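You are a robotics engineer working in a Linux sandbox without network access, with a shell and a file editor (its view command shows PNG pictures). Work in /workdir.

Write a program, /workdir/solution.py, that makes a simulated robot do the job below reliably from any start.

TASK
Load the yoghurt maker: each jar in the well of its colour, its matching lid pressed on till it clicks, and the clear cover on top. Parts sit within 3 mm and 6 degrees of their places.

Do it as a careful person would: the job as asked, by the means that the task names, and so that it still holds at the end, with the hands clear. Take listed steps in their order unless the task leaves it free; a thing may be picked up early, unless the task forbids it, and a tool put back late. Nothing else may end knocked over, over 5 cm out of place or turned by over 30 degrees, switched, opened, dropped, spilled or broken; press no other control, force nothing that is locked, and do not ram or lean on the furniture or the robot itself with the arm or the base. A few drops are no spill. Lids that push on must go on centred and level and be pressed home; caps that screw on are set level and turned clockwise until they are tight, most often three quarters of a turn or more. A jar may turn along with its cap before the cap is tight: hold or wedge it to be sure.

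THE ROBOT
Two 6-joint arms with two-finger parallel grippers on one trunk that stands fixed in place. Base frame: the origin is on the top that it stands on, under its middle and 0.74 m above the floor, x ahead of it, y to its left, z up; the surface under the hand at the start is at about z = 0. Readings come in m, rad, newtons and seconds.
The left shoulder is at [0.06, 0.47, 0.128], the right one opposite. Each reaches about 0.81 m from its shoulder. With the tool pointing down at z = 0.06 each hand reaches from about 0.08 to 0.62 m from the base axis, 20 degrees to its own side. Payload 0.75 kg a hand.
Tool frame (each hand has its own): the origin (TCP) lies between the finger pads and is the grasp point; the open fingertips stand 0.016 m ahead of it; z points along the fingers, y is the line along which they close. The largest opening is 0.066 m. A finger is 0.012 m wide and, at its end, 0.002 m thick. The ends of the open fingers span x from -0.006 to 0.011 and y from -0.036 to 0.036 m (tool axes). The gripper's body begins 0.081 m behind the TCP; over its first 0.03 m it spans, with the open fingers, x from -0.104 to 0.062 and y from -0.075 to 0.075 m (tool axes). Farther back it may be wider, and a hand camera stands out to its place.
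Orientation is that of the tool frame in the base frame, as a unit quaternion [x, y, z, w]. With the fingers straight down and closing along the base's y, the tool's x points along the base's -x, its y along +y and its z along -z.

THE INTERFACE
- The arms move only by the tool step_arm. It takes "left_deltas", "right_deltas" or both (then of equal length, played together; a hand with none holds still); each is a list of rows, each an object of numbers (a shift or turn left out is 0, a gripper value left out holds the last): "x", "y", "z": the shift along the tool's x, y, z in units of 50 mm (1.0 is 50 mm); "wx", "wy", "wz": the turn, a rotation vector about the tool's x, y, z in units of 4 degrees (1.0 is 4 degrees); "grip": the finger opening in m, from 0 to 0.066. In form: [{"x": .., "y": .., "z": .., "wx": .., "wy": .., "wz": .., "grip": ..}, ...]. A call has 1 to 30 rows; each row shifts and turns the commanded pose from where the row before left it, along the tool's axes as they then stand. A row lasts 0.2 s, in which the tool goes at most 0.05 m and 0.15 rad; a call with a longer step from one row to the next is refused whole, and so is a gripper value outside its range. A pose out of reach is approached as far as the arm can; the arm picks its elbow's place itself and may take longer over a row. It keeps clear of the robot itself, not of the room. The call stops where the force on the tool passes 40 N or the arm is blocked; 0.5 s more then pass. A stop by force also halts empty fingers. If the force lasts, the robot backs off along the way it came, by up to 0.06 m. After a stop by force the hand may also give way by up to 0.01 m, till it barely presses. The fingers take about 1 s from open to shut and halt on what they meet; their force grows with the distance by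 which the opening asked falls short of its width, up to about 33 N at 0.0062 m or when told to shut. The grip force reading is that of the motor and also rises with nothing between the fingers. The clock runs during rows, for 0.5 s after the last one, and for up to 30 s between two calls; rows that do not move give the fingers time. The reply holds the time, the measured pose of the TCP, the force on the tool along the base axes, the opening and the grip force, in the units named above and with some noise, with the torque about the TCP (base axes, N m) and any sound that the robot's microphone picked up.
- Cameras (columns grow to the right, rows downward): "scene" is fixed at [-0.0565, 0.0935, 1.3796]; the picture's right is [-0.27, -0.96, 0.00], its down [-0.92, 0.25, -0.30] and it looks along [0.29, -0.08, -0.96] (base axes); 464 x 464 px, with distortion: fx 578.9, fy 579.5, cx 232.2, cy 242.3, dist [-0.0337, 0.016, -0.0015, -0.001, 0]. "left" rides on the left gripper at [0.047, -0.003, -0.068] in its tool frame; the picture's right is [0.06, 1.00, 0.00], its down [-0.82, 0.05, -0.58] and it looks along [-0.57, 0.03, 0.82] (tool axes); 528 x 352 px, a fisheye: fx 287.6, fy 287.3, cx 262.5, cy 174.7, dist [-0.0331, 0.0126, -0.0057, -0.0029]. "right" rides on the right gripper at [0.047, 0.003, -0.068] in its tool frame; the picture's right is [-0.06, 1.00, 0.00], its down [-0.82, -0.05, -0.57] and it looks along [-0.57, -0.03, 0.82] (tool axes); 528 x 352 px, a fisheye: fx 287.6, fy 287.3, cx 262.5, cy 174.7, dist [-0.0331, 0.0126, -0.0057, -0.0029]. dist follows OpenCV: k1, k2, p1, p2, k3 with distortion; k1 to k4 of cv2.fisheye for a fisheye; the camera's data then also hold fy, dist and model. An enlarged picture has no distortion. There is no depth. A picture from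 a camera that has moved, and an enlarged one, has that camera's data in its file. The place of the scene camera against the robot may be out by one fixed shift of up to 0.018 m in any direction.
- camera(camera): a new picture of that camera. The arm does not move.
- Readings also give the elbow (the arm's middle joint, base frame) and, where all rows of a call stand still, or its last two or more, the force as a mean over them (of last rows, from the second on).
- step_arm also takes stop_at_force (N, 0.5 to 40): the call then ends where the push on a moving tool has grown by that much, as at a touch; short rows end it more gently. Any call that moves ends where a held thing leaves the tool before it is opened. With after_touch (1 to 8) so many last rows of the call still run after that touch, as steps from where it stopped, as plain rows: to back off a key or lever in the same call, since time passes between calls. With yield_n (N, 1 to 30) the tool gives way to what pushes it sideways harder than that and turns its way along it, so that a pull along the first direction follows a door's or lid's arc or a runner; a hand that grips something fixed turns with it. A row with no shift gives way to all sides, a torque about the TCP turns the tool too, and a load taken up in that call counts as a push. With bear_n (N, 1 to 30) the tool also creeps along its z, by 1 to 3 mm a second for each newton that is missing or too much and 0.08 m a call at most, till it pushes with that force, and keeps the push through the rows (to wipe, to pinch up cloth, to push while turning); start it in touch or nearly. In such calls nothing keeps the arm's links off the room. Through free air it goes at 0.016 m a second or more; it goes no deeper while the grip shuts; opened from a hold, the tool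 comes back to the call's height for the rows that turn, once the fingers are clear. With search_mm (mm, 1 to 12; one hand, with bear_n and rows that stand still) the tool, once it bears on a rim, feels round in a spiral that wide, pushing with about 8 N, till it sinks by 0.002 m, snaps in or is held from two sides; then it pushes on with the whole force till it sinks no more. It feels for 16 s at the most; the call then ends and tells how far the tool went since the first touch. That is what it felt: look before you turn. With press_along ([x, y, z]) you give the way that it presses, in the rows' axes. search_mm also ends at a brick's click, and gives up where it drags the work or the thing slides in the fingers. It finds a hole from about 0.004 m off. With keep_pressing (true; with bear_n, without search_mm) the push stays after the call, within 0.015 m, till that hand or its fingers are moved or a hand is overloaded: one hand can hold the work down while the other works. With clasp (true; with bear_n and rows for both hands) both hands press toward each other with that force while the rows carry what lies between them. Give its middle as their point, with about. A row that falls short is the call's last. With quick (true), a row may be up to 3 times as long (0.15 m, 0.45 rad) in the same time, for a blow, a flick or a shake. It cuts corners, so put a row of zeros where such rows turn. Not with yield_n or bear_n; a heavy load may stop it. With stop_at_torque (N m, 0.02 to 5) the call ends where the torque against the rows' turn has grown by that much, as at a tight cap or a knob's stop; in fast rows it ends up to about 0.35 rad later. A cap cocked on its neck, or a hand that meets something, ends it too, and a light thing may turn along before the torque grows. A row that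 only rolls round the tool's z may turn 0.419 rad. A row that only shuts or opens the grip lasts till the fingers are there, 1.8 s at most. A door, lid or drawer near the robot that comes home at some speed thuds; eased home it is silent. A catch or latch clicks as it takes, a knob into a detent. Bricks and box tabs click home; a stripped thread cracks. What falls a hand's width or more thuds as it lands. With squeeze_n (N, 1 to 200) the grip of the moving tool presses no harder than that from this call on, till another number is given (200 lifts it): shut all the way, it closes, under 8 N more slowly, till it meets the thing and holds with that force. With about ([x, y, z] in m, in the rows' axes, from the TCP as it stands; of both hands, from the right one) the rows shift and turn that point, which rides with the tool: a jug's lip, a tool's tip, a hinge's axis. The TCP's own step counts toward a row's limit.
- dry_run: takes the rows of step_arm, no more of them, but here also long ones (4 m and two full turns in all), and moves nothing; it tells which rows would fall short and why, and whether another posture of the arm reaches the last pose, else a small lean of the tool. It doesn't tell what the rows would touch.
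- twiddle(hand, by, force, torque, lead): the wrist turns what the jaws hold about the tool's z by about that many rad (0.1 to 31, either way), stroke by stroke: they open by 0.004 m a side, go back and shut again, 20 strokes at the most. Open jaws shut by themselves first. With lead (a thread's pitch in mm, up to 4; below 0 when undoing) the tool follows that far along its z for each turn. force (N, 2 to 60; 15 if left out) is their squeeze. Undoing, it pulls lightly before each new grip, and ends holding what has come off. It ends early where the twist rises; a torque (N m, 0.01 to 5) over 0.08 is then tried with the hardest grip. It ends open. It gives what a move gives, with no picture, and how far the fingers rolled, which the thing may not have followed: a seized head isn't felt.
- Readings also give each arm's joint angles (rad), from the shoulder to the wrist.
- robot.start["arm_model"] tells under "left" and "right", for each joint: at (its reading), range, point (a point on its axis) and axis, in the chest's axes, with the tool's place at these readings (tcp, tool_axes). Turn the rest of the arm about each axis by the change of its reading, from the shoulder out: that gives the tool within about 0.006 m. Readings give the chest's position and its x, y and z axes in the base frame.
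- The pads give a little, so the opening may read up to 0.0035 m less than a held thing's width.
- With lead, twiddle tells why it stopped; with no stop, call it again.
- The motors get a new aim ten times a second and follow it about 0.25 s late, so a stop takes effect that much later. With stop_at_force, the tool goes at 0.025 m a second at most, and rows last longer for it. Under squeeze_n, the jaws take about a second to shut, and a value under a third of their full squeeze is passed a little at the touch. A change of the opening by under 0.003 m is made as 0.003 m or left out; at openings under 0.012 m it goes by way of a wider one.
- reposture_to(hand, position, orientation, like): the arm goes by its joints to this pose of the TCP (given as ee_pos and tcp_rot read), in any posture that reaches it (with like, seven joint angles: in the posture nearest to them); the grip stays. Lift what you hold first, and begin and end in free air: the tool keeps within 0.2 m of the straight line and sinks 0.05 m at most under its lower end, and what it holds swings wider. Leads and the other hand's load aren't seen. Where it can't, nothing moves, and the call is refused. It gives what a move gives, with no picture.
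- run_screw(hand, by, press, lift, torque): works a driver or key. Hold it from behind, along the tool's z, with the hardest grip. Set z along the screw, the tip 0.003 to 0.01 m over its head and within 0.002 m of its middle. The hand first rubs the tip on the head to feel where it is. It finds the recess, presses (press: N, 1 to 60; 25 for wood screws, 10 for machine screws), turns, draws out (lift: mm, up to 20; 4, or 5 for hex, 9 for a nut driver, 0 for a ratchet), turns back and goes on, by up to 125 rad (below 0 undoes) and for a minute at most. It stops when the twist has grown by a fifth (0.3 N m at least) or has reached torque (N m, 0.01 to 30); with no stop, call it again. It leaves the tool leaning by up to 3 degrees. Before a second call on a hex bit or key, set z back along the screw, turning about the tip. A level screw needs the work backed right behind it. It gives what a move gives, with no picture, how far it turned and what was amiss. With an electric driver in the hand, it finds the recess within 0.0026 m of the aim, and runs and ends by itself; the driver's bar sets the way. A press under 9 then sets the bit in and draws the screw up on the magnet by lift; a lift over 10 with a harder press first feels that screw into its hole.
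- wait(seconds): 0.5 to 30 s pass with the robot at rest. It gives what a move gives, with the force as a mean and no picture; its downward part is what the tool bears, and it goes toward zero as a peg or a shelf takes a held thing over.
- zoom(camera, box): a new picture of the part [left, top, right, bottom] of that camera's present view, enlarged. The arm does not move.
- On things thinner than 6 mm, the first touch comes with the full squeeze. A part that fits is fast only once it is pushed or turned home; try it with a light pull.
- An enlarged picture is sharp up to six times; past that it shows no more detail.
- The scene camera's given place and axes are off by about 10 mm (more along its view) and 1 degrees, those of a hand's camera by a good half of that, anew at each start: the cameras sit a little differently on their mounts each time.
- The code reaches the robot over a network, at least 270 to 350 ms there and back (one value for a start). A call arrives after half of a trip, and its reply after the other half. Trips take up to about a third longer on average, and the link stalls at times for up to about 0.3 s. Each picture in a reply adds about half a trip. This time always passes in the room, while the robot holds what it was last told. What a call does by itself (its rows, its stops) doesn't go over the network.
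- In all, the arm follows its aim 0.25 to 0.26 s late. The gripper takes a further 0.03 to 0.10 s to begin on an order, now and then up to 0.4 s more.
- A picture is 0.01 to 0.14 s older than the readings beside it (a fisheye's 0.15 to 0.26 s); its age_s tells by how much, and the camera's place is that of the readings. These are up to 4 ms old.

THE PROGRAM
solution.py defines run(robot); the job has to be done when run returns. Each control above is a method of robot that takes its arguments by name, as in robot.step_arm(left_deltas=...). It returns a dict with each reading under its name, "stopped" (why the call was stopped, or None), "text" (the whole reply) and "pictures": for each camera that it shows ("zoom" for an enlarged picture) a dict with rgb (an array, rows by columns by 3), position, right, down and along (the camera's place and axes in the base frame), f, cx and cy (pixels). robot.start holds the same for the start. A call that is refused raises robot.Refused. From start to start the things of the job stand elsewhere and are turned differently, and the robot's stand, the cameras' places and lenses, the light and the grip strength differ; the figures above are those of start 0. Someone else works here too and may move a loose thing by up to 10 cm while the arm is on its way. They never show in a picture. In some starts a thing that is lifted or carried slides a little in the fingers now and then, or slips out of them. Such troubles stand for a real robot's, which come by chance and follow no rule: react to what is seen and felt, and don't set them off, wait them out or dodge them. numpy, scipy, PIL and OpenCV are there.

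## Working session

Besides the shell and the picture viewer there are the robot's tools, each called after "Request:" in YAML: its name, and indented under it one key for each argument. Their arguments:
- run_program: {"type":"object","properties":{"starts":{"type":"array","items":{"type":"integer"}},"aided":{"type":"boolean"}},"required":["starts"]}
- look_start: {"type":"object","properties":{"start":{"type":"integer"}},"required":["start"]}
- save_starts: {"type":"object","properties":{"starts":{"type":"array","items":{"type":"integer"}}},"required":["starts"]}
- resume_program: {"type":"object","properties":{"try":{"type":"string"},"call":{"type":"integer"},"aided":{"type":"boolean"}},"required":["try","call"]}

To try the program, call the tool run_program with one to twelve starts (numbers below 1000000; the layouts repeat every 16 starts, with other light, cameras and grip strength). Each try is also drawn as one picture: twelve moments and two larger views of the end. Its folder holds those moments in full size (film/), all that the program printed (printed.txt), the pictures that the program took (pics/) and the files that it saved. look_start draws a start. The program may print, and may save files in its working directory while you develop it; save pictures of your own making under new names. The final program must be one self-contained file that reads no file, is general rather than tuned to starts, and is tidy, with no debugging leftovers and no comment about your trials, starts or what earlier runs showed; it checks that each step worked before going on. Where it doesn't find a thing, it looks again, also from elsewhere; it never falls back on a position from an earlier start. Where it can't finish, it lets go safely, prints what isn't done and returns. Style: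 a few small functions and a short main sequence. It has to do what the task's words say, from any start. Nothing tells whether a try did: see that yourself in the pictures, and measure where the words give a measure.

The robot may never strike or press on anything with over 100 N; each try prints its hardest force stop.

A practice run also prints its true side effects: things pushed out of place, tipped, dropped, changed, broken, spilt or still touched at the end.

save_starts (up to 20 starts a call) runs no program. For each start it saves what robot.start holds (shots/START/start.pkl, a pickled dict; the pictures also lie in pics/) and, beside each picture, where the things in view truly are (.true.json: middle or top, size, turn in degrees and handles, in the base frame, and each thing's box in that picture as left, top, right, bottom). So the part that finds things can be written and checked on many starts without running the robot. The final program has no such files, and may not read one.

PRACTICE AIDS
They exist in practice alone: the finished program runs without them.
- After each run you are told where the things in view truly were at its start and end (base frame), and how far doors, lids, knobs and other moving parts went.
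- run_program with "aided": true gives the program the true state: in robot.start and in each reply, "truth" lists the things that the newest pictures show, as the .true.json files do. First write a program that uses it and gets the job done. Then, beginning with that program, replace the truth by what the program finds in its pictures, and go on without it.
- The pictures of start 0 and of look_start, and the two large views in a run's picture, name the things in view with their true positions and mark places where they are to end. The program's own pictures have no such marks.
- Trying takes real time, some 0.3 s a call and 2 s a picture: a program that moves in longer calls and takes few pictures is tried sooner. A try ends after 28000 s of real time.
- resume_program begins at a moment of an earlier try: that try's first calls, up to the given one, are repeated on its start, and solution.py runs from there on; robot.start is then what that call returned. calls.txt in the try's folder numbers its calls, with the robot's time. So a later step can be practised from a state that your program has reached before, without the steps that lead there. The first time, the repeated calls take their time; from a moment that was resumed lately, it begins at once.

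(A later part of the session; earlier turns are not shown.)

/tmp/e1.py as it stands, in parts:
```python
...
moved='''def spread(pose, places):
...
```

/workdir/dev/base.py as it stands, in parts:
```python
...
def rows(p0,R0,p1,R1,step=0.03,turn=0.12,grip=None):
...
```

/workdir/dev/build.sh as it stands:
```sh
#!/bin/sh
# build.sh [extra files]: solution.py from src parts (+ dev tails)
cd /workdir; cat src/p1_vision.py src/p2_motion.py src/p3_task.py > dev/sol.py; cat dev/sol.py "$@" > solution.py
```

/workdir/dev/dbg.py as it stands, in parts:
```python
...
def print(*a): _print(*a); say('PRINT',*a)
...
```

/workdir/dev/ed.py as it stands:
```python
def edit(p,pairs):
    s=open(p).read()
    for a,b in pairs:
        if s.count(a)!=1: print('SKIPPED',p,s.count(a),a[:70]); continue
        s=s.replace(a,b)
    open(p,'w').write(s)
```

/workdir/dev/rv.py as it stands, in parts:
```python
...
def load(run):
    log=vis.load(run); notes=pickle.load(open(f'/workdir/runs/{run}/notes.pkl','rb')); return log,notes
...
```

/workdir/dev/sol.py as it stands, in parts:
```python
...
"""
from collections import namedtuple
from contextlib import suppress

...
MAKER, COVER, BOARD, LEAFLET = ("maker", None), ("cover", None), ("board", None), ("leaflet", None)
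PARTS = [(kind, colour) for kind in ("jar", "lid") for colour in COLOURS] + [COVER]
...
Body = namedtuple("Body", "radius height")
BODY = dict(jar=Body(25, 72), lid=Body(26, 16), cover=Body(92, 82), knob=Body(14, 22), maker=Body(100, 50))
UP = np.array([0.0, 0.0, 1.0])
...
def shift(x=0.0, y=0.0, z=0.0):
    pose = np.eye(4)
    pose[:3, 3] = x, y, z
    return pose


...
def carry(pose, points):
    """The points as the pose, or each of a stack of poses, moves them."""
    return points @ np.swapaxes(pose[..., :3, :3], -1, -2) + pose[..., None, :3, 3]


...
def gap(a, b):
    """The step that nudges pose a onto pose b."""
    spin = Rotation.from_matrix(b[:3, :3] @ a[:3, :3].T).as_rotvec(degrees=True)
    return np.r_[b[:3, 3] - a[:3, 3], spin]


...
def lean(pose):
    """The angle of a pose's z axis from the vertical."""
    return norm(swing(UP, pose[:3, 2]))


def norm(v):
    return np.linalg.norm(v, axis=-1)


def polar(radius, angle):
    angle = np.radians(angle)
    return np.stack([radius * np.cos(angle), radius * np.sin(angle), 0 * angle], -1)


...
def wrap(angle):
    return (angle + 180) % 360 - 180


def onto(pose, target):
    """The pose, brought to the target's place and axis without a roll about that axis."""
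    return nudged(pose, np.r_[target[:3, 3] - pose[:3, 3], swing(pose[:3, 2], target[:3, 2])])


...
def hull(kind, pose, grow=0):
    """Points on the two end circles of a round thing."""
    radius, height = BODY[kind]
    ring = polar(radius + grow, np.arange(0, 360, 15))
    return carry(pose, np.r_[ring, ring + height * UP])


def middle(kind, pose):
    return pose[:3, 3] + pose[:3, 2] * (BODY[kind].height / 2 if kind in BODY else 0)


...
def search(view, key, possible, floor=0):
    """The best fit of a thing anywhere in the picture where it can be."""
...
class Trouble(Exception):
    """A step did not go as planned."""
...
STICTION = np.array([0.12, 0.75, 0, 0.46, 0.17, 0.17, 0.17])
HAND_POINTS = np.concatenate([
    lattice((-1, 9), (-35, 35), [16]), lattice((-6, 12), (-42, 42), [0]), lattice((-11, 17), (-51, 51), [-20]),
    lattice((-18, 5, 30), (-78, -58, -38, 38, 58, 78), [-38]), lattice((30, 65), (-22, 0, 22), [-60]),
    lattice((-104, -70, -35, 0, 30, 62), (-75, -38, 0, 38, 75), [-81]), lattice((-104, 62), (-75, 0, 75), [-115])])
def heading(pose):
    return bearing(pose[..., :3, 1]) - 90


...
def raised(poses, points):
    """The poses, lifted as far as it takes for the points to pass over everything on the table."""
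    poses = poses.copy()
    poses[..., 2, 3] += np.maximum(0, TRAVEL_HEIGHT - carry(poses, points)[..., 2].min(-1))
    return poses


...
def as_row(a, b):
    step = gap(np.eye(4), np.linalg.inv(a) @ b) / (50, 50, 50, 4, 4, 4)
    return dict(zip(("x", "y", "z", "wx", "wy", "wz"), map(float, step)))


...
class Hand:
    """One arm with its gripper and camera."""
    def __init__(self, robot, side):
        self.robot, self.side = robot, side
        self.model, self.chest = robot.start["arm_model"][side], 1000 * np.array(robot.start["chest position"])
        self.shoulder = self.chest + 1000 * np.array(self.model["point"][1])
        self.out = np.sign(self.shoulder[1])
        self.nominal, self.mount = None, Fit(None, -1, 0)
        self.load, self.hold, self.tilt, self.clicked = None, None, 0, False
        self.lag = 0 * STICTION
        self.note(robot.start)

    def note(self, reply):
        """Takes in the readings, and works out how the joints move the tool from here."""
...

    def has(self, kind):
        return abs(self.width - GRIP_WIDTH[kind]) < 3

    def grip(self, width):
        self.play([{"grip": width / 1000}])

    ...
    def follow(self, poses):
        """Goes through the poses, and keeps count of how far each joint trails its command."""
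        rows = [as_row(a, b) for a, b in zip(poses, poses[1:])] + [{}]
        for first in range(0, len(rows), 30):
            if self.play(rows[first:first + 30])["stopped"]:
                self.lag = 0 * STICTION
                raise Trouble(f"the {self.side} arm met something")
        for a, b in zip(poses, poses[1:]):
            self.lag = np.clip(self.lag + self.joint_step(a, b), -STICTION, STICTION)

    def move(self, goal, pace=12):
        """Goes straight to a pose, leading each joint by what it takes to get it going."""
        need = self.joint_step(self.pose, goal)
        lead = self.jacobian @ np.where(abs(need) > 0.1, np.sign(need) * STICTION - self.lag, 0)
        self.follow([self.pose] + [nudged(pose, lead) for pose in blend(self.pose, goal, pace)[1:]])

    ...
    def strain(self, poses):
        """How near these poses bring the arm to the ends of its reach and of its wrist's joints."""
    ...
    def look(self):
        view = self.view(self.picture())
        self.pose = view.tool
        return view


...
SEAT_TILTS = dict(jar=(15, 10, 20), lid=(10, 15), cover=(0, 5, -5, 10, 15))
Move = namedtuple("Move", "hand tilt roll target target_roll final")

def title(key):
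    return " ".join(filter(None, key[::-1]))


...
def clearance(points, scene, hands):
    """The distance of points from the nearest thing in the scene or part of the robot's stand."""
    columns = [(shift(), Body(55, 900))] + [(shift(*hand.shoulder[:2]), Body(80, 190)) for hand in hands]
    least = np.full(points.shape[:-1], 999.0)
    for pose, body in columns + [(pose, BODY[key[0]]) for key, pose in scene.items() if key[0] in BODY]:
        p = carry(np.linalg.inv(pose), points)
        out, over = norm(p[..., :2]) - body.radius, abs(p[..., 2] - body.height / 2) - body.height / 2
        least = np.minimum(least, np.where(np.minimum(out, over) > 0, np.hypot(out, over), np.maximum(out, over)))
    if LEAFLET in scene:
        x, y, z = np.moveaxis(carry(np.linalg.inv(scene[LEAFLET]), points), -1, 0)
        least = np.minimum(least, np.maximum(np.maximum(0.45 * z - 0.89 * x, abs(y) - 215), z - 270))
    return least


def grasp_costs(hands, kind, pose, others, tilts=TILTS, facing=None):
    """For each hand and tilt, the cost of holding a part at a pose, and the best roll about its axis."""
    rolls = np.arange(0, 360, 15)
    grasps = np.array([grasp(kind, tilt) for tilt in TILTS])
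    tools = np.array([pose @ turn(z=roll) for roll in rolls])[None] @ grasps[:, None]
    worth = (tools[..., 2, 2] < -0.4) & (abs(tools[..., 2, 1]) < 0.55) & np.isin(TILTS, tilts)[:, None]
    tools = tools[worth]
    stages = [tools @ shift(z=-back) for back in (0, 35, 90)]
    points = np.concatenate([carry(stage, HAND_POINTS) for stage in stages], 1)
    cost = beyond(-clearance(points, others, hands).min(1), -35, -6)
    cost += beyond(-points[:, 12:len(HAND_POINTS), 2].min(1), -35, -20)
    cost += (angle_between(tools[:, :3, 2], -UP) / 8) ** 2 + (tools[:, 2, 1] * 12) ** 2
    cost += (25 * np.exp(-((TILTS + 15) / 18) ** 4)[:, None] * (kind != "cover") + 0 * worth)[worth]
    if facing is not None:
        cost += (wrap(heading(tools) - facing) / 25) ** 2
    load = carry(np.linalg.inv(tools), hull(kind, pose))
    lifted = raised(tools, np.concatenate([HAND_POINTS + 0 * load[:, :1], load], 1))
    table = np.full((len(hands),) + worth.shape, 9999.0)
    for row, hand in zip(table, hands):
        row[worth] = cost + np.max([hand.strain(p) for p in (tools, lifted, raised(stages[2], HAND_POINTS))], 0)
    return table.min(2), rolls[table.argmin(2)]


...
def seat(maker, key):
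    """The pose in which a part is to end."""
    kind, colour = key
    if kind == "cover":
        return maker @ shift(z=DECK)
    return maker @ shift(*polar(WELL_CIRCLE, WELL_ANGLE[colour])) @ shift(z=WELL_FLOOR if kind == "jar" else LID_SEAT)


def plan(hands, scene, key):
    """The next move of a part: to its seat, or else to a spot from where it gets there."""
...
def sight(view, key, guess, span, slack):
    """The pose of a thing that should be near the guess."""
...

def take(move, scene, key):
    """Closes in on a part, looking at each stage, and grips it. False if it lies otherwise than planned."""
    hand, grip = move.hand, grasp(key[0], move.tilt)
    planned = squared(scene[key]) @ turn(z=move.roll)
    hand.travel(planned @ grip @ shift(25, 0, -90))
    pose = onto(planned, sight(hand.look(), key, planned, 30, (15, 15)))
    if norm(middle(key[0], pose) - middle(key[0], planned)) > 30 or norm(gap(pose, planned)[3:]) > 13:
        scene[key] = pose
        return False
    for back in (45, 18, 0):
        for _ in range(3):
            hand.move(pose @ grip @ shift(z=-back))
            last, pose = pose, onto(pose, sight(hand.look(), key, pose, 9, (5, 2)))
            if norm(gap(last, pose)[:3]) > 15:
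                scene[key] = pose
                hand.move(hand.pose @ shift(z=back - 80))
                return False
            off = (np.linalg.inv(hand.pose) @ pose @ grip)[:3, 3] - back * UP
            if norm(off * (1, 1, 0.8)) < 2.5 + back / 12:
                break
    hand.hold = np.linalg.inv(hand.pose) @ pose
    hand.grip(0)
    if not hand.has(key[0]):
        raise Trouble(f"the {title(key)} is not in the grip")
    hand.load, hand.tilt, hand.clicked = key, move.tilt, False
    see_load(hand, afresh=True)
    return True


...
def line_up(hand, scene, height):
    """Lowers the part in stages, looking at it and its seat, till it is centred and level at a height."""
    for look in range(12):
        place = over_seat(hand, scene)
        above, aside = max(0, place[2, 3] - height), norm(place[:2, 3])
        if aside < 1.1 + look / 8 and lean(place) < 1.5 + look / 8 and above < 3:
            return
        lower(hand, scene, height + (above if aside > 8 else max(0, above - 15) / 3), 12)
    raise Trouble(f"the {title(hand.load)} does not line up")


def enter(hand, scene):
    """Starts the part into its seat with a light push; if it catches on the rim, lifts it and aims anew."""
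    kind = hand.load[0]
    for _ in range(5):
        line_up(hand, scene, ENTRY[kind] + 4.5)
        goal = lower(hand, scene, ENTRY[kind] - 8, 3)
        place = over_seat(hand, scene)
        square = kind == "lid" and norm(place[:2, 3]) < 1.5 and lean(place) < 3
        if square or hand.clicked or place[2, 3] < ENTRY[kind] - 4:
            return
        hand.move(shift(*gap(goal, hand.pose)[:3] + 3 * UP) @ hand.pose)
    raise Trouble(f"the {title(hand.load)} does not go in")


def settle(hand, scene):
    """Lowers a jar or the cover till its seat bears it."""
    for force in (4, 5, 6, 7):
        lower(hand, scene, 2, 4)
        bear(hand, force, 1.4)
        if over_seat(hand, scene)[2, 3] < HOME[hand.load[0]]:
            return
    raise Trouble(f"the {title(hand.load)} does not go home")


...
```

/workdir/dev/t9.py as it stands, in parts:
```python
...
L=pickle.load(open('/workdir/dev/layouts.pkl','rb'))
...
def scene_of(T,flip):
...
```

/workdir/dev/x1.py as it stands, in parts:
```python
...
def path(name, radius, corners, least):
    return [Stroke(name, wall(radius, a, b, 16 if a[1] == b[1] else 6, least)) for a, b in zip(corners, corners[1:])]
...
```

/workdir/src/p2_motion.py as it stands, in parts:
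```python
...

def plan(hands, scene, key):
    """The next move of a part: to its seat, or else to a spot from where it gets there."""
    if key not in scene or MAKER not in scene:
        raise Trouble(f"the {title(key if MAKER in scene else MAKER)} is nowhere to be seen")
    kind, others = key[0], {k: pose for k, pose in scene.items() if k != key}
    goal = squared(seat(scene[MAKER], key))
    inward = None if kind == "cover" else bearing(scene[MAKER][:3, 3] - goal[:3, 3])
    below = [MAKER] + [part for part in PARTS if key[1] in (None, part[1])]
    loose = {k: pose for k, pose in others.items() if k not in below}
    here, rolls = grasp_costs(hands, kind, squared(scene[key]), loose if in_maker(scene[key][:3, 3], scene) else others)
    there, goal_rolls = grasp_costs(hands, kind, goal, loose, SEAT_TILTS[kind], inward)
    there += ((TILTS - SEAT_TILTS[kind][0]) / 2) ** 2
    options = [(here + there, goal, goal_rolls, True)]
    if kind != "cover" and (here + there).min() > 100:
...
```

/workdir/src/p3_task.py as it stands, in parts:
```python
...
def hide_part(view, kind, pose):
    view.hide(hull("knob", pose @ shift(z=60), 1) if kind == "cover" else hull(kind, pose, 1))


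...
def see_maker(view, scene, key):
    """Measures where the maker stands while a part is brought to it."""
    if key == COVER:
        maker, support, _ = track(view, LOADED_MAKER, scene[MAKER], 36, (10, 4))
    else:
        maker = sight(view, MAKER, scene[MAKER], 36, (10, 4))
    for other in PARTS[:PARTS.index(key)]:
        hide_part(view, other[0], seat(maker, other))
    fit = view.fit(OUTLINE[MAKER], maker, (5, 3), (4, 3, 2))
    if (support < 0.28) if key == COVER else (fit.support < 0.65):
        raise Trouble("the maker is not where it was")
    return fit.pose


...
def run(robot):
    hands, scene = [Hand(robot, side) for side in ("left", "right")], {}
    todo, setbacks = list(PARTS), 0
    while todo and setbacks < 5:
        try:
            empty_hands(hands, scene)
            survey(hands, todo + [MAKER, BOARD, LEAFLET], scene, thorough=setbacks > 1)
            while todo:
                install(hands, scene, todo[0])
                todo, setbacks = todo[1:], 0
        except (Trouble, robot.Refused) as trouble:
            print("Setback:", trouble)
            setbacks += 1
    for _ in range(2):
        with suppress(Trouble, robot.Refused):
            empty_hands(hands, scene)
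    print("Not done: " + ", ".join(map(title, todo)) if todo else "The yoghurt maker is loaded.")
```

```bash
cd /workdir/dev && cat > t41.py <<'E'
from rv import *
import re
from collections import Counter
D=pickle.load(open('../runs/023_start86/dry.pkl','rb')); log=vis.load('023_start86')
class Rb: start=log[0][2]
H={s:Hand(Rb,s) for s in ('left','right')}; rows=[]; C=Counter()
for side,P,n,text in D:
    m=re.search(r'\(row (\d+): ([^;]*);',text)
    if not m: rows.append((side,P[-1],None,'ok',P[n:])); C['ok']+=1; continue
    k=int(m[1])-1; C[m[2][:50],k<n]+=1
    if k>=n: rows.append((side,P[k-1],P[k],m[2],P[n:k]))
if __name__=='__main__':
    for k,v in C.most_common(): print(v,k)
    for name,sel in (('shoulder',lambda p:abs(p[1,3])>230),('trunk',lambda p:abs(p[1,3])<=230)):
        cl=lambda p:clearance(carry(p,HAND_POINTS),{},list(H.values())).min()
        bad=np.array([cl(r[2]) for r in rows if 'body' in r[3] and sel(r[1])]); ok=np.array([cl(r[1]) for r in rows if r[3]=='ok' and sel(r[1])])
        print(name,'first blocked',len(bad),np.percentile(bad,[0,10,50,90,100]),'ok',len(ok),np.percentile(ok,[0,10,25,50]))
    for why in {r[3] for r in rows}-{'ok'}:
        print(why,np.percentile([H[r[0]].strain(r[2][None])[0] for r in rows if r[3]==why],[0,10,25,50,90]))
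E
python t41.py
```

```text
480 ok
333 ("the arm would meet the robot's body", False)
49 ('the arm is stretched', True)
22 ('joint 5 at its end (1 is at the shoulder)', True)
14 ("the arm would meet the robot's body", True)
1 ('joint 1 at its end (1 is at the shoulder)', True)
1 ("the arm can't take that pose from this posture", False)
shoulder first blocked 257 [-57.4 -40.7 -19.   11.4  28.2] ok 282 [-22.    1.9  18.7  35.8]
trunk first blocked 76 [-53.6 -50.2 -41.2 -29.7  -9. ] ok 198 [-50.7 -33.4 -18.7  -0.4]
the arm would meet the robot's body [   0.     0.     1.8   14.6 1075.4]
the arm can't take that pose from this posture [1148.5 1148.5 1148.5 1148.5 1148.5]
```

```bash
cd /workdir/dev && cat > t42.py <<'E'
from t41 import *
import itertools
def pts(poses,side): 
    p=carry(np.array(poses),HAND_POINTS); return norm(p[...,:2]-H[side].shoulder[:2]),p[...,2]
R=[r for r in rows if abs(r[1][1,3])>230]
bad=[pts([r[2]],r[0]) for r in R if 'body' in r[3]]; ok=[pts([r[1]],r[0]) for r in R if r[3]=='ok' or 'body' in r[3]]
cat=lambda L:[np.concatenate([x[i] for x in L]) for i in (0,1)]
bad,ok=cat(bad),cat(ok)
def cl(P,bodies):
    least=999
    for r,h in bodies:
        out,over=P[0]-r,P[1]-h; least=np.minimum(least,np.where(np.minimum(out,over)>0,np.hypot(out,over),np.maximum(out,over)))
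    return least.min(1)
res=[]
for r1,h1,r2,h2 in itertools.product(range(80,140,10),range(30,140,15),range(20,90,10),(130,160,190)):
    b=cl(bad,[(r1,h1),(r2,h2)]); res.append((b.std(),b.mean(),b.max(),r1,h1,r2,h2))
for x in sorted(res)[:6]: print(np.array(x))
print('single')
for r,h in ((80,190),(90,190),(100,190),(100,120),(105,80),(110,80)): b=cl(bad,[(r,h)]); o=cl(ok,[(r,h)]); print(r,h,b.std().round(1),np.percentile(b,[50,90,99,100]),(o<6).mean())
for B in ([(105,75),(60,190)],[(110,60),(70,190)],[(100,75),(60,190)]): b=cl(bad,B); o=cl(ok,B); print(B,b.std().round(1),np.percentile(b,[50,90,99,100]),(o<6).mean())
print([(H[s].shoulder) for s in H])
E
python t42.py
```

```text
[  6.7   0.1  14.2 110.   75.   30.  160. ]
[  6.8 -17.4  -0.2 130.   90.   60.  160. ]
[  6.8 -13.    1.8 120.   90.   40.  190. ]
[  6.8 -16.5  -4.2 130.   90.   40.  190. ]
[  6.9 -12.9   2.2 120.   90.   50.  160. ]
[  6.9 -12.4   2.2 120.   90.   40.  160. ]
single
80 190 18.8 [-19.   11.4  24.5  28.2] 0.4601113172541744
90 190 18.4 [-29.    1.5  14.6  18.2] 0.5547309833024119
100 190 17.7 [-37.9  -7.9   4.6   8.2] 0.6549165120593692
100 120 11.1 [-13.    0.2  12.1  20.8] 0.614100185528757
105 80 10.7 [ 1.  10.5 44.5 52. ] 0.35435992578849723
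110 80 10.7 [-1.7  7.3 43.2 52. ] 0.45083487940630795
[(105, 75), (60, 190)] 12.0 [-7.   7.1 13.1 16.2] 0.4972170686456401
[(110, 60), (70, 190)] 15.7 [-11.9   9.8  17.2  26.6] 0.49536178107606677
[(100, 75), (60, 190)] 12.7 [-5.8  8.9 16.4 18.4] 0.45454545454545453
[array([ 60. , 470.1, 128.1]), array([  60. , -469.9,  128.1])]
```

```bash
cd /workdir && cat > /tmp/e2.py <<'E'
import sys; sys.path.insert(0,'dev')
from ed import edit
edit('src/p1_vision.py',[('from collections import namedtuple\n','import re\nfrom collections import namedtuple\n')])
edit('src/p2_motion.py',[
('''    columns = [(shift(), Body(55, 900))] + [(shift(*hand.shoulder[:2]), Body(80, 190)) for hand in hands]
''','''    stand = [(shift(), TRUNK)] + [(shift(*hand.shoulder[:2]), body) for hand in hands for body in ARM_BASE]
'''),
('in columns + [(pose','in stand + [(pose'),
('Move = namedtuple(','TRUNK, ARM_BASE = Body(55, 900), (Body(115, 80), Body(45, 190))\nMove = namedtuple('),
('''        self.lag = 0 * STICTION
        self.note(robot.start)
''','''        self.lag, self.shunned = 0 * STICTION, []
        self.note(robot.start)
'''),
('''    def has(self, kind):
''','''    def failure(self, reason):
        """A trouble to raise; later plans shun the pose in which it came about."""
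        self.shunned.append(self.pose)
        return Trouble(reason)

    def aversion(self, poses):
        """A cost for each shunned pose that these poses are like."""
        return sum(200 * (norm(poses[:, :3, 3] - pose[:3, 3]) < 60) * (abs(wrap(heading(poses) - heading(pose))) < 25)
                   for pose in self.shunned)

    def reaches(self, goal):
        answer = self.robot.dry_run(**{self.side + "_deltas": [as_row(self.pose, goal)]})["text"]
        short = re.search(r"short by ([\\d.]+) m and ([\\d.]+) rad", answer)
        return not short or float(short[1]) < 0.005 and float(short[2]) < 0.08

    def has(self, kind):
'''),
('raise Trouble(f"the {self.side} arm met something")','raise self.failure(f"the {self.side} arm met something")'),
('''        row[worth] = cost + np.max([hand.strain(p) for p in (tools, lifted, raised(stages[2], HAND_POINTS))], 0)
''','''        strain = np.max([hand.strain(p) for p in (tools, lifted, raised(stages[2], HAND_POINTS))], 0)
        row[worth] = cost + strain + hand.aversion(tools)
'''),
])
edit('src/p3_task.py',[
('''    if norm(middle(key[0], pose) - middle(key[0], planned)) > 30 or norm(gap(pose, planned)[3:]) > 13:
        scene[key] = pose
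        return False
    for back in (45, 18, 0):
        for _ in range(3):
            hand.move(pose @ grip @ shift(z=-back))
            last, pose = pose, onto(pose, sight(hand.look(), key, pose, 9, (5, 2)))
            if norm(gap(last, pose)[:3]) > 15:
                scene[key] = pose
                hand.move(hand.pose @ shift(z=back - 80))
                return False
            off = (np.linalg.inv(hand.pose) @ pose @ grip)[:3, 3] - back * UP
            if norm(off * (1, 1, 0.8)) < 2.5 + back / 12:
                break
    hand.hold = np.linalg.inv(hand.pose) @ pose
    hand.grip(0)
    if not hand.has(key[0]):
        raise Trouble(f"the {title(key)} is not in the grip")
''','''    if norm(middle(key[0], scene[key]) - middle(key[0], planned)) > 30 or norm(gap(scene[key], planned)[3:]) > 13:
        return False
    if not hand.reaches(scene[key] @ grip):
        hand.shunned.append(scene[key] @ grip)
        return False
    if not close_in(hand, scene, key, grip):
        return False
    hand.hold = np.linalg.inv(hand.pose) @ scene[key]
    hand.grip(0)
    if not hand.has(key[0]):
        raise hand.failure(f"the {title(key)} is not in the grip")
'''),
('    pose = onto(planned, sight(hand.look(), key, planned, 30','    scene[key] = onto(planned, sight(hand.look(), key, planned, 30'),
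('''def take(move, scene, key):
    """Closes in on a part, looking at each stage, and grips it. False if it lies otherwise than planned."""
''','''def close_in(hand, scene, key, grip):
    """Brings the open fingers round a part in stages, looking after each. False if the part has moved."""
    for back in (45, 18, 0):
        for _ in range(3):
            last = scene[key]
            hand.move(last @ grip @ shift(z=-back))
            scene[key] = onto(last, sight(hand.look(), key, last, 9, (5, 2)))
            if norm(gap(last, scene[key])[:3]) > 15:
                hand.move(hand.pose @ shift(z=back - 80))
                return False
            off = (np.linalg.inv(hand.pose) @ scene[key] @ grip)[:3, 3] - back * UP
            if norm(off * (1, 1, 0.8)) < 2.5 + back / 12:
                break
    return True


def take(move, scene, key):
    """Goes to a part and grips it. False if it lies otherwise than planned, or the arm can't get at it that way."""
'''),
('raise Trouble(f"the {title(hand.load)} does not line up")','raise hand.failure(f"the {title(hand.load)} does not line up")'),
('raise Trouble(f"the {title(hand.load)} does not go in")','raise hand.failure(f"the {title(hand.load)} does not go in")'),
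('raise Trouble(f"the {title(hand.load)} does not go home")','raise hand.failure(f"the {title(hand.load)} does not go home")'),
])
E
python /tmp/e2.py; dev/build.sh dev/dbg.py; awk 'length>120{print FILENAME":"FNR": "length}' dev/sol.py; cat dev/t9.py
```

```text
from tv import *
L=pickle.load(open('/workdir/dev/layouts.pkl','rb'))
class Fake: start=pickle.load(open('/workdir/shots/3/start.pkl','rb'))
hands=[Hand(Fake,s) for s in ('left','right')]
def scene_of(T,flip):
    S={}
    for k,n in NAMES.items():
        if n not in T: continue
        t=T[n]; c=1000*np.array(t['centre'])
        if k==LEAFLET: S[k]=shift(c[0],c[1])@turn(z=t['yaw']+90)@shift(-96.5)
        elif k==BOARD: S[k]=shift(c[0],c[1])@turn(z=t['yaw'])
        else:
            R=turn(z=t['yaw'])
            if t['tilt']==90: R=turn(z=t['yaw']+90+180*flip)@turn(y=90)
            elif t['tilt']>30: R=turn(y=t['tilt'])
            elif t['tilt']>0:
                d=carry(np.linalg.inv(shift(*1000*np.array(T['yoghurt board']['centre']))),c[None])[0]
                R=turn(z=bearing(d*(abs(d)>105)))@turn(y=t['tilt'])
            S[k]=shift(*c)@R@shift(z=-BODY[k[0]].height/2)
    return S
if __name__=='__main__':
  for n in map(int,sys.argv[1:]) if sys.argv[1:] else range(16):
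    for flip in (0,1):
        S=scene_of(L[n],flip); t0=time.time(); o=''
        ly=[k for k in S if k[0]=='jar' and lean(S[k])>80]
        if flip and not ly: continue
        for key in ly if flip else [(k,c) for k in ('jar','lid') for c in COLOURS]+[COVER]:
            o+=' |%s%s'%(key[0][0],(key[1] or ' ')[0])
            for i in range(4):
                try: m=plan(hands,S,key)
                except Trouble as e: o+=' FAIL%s'%(e); break
                S[key]=m.target; o+=' %s%d:%d'%(m.hand.side[0].upper(),m.tilt,0)+('' if m.final or key[0]=='lid' else '(%d,%d%s)'%(*m.target[:2,3],' ly' if lean(m.target)>45 else ''))
                if m.final: break
        print(n,flip,'%.0fs'%(time.time()-t0),o)
```

```bash
cd /workdir/dev && cat > t43.py <<'E'
"""planner feasibility with a part moved by up to 100 mm"""
from t9 import *
from multiprocessing import Pool
def job(j):
    rng=np.random.default_rng(j); n=j%16; S=scene_of(L[n],j//16%2); key=PARTS[rng.integers(9)]
    who=MAKER if rng.random()<.12 else key
    for k in PARTS[:PARTS.index(key)]: S[k]=seat(S[MAKER],k)
    others={k:p for k,p in S.items() if k!=who and not(who==MAKER and k in PARTS[:PARTS.index(key)])}
    for _ in range(200):
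        P=shift(*polar(rng.uniform(40,100),rng.uniform(0,360)))@S[who]
        if who[0]=='lid': P=shift(*P[:2,3])
        if clearance(hull(who[0],P),others,[]).min()>8 and middle(who[0],P)[0]<560 and min(norm(P[:2,3]-h.shoulder[:2]) for h in hands)>100+BODY[who[0]].radius: break
    else: return None
    S[who]=P
    for k in PARTS[:PARTS.index(key)]: S[k]=seat(S[MAKER],k)
    at=middle(who[0],P)
    for i in range(5):
        try: m=plan(hands,S,key)
        except Trouble as e: print(n,title(key),title(who),at,int(lean(P)),'step',i,e,flush=True); return 0
        S[key]=m.target
        if m.final: return 1
    print(n,title(key),title(who),at,'loops',flush=True); return 0
if __name__=='__main__':
    R=[r for r in Pool(2).map(job,range(640)) if r is not None]; print(np.mean(R),len(R))
E
(timeout 200 python t9.py | grep -c FAIL); timeout 370 python t43.py
```

```text
0
14 blue jar blue jar [399. 285.  25.] 89 step 0 no safe way to take the blue jar
0.9984375 640
```

```bash
cd /workdir && cat > /tmp/e3.py <<'E'
import sys; sys.path.insert(0,'dev')
from ed import edit
edit('src/p2_motion.py',[
('''def plan(hands, scene, key):
''','''def loaded_before(maker, key):
    """The parts that go in before this one, at their seats."""
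    return {other: seat(maker, other) for other in PARTS[:PARTS.index(key)]}


def plan(hands, scene, key):
'''),
('''if k != key}
    goal =''','''if k != key} | loaded_before(scene[MAKER], key)
    goal ='''),
])
edit('src/p3_task.py',[
('''    for other in PARTS[:PARTS.index(key)]:
        hide_part(view, other[0], seat(maker, other))
''','''    for (kind, _), pose in loaded_before(maker, key).items():
        hide_part(view, kind, pose)
''')])
E
python /tmp/e3.py; dev/build.sh dev/dbg.py; sed -i 's/todo, setbacks = list(PARTS), 0/todo, setbacks = list(PARTS[7:]), 0/' solution.py; sed -n 340,362p runs/020_start95/calls.txt | paste -s -d'|'
```

```text
340 484.4 s camera|341 487.4 s step_arm|342 488.6 s step_arm|343 498.1 s step_arm|344 498.4 s camera|345 500.6 s step_arm|346 500.9 s camera|347 504.4 s step_arm|348 504.7 s camera|349 507.0 s step_arm|350 507.3 s camera|351 510.4 s step_arm|352 512.9 s step_arm|353 513.2 s camera|354 515.3 s step_arm|355 515.6 s camera|356 519.1 s step_arm|357 519.4 s camera|358 521.8 s step_arm|359 522.1 s camera|360 525.2 s step_arm|361 545.1 s step_arm|362 546.3 s step_arm
```

Request:
resume_program:
  try: "020_start95"
  call: 365
  aided: true

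```text
start 95: the program ran to its end; ended at 692 s after 86 calls; force stops 0; side effects: none; picture: runs/024_start95/film.png
truly, at the start (base frame, m): yoghurt maker middle [0.325, 0.015, 0.025], turned -90.0 degrees; cherry yoghurt jar middle [0.442, 0.198, 0.046], turned -88.0 degrees; blueberry yoghurt jar middle [0.421, 0.403, 0.046], turned -34.0 degrees; lemon yoghurt jar middle [0.346, 0.381, 0.046], turned -169.0 degrees; apple yoghurt jar middle [0.456, 0.311, 0.046], turned -79.0 degrees; clear cover middle [0.247, -0.26, 0.041], turned 42.0 degrees; red jar lid middle [0.366, 0.177, 0.018], turned 37.0 degrees; blue jar lid middle [0.245, 0.16, 0.016], turned -12.0 degrees; yellow jar lid middle [0.221, 0.357, 0.016], turned -68.0 degrees; green jar lid middle [0.308, 0.274, 0.018], turned 111.0 degrees; yoghurt board middle [0.356, 0.279, 0.005], turned -88.0 degrees; light switch rocker middle [0.735, 0.5, 0.353], turned to -7.0 degrees (shut -7.0, open 7.0); yoghurt leaflet middle [0.598, -0.095, 0.133], turned -95.0 degrees
truly, at the end (base frame, m): yoghurt maker middle [0.325, 0.015, 0.025], turned -90.0 degrees; cherry yoghurt jar middle [0.365, -0.025, 0.05], turned 156.0 degrees; blueberry yoghurt jar middle [0.365, 0.053, 0.05], turned -33.0 degrees; lemon yoghurt jar middle [0.286, 0.053, 0.05], turned 141.0 degrees; apple yoghurt jar middle [0.285, -0.024, 0.05], turned -102.0 degrees; clear cover middle [0.325, 0.015, 0.083], turned 102.0 degrees; red jar lid middle [0.365, -0.025, 0.084], turned 28.0 degrees; blue jar lid middle [0.365, 0.053, 0.084], turned -49.0 degrees; yellow jar lid middle [0.286, 0.053, 0.084], turned 122.0 degrees; green jar lid middle [0.285, -0.024, 0.084], turned 58.0 degrees; yoghurt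 board middle [0.356, 0.279, 0.005], turned -88.0 degrees
truly, parts that move: light switch rocker turns from -7 (shut) to 7 (open) degrees: -7 at the start, -7 to -7 on the way, -7 at the end
The yoghurt maker is loaded.
```

```bash
cd /workdir && grep "^\[" runs/024_start95/trace.txt | grep "PLAN\|took\|SURVEY" | cut -c1-140; dev/build.sh dev/dbg.py
```

```text
[23] SURVEY missing [] [(array([ 3.3, -2.2,  6.3]), np.float64(0.97)), (array([ 4.4, -3.4, -6.8]), np.float64(0.97))]
[23] PLAN yellow lid left tilt 15 roll 150 to [285.5  52.8  78.8] final
[36]  took True w 51.1 [-0.6  0.2 -0.9 -0.3  0.9  0.3]
[49] PLAN cover right tilt 10 roll 0 to [321.6   3.6  48.4] final
[61]  took True w 27.2 [-1.1  0.1 -0.8  0.  -0.3  0.4]
```

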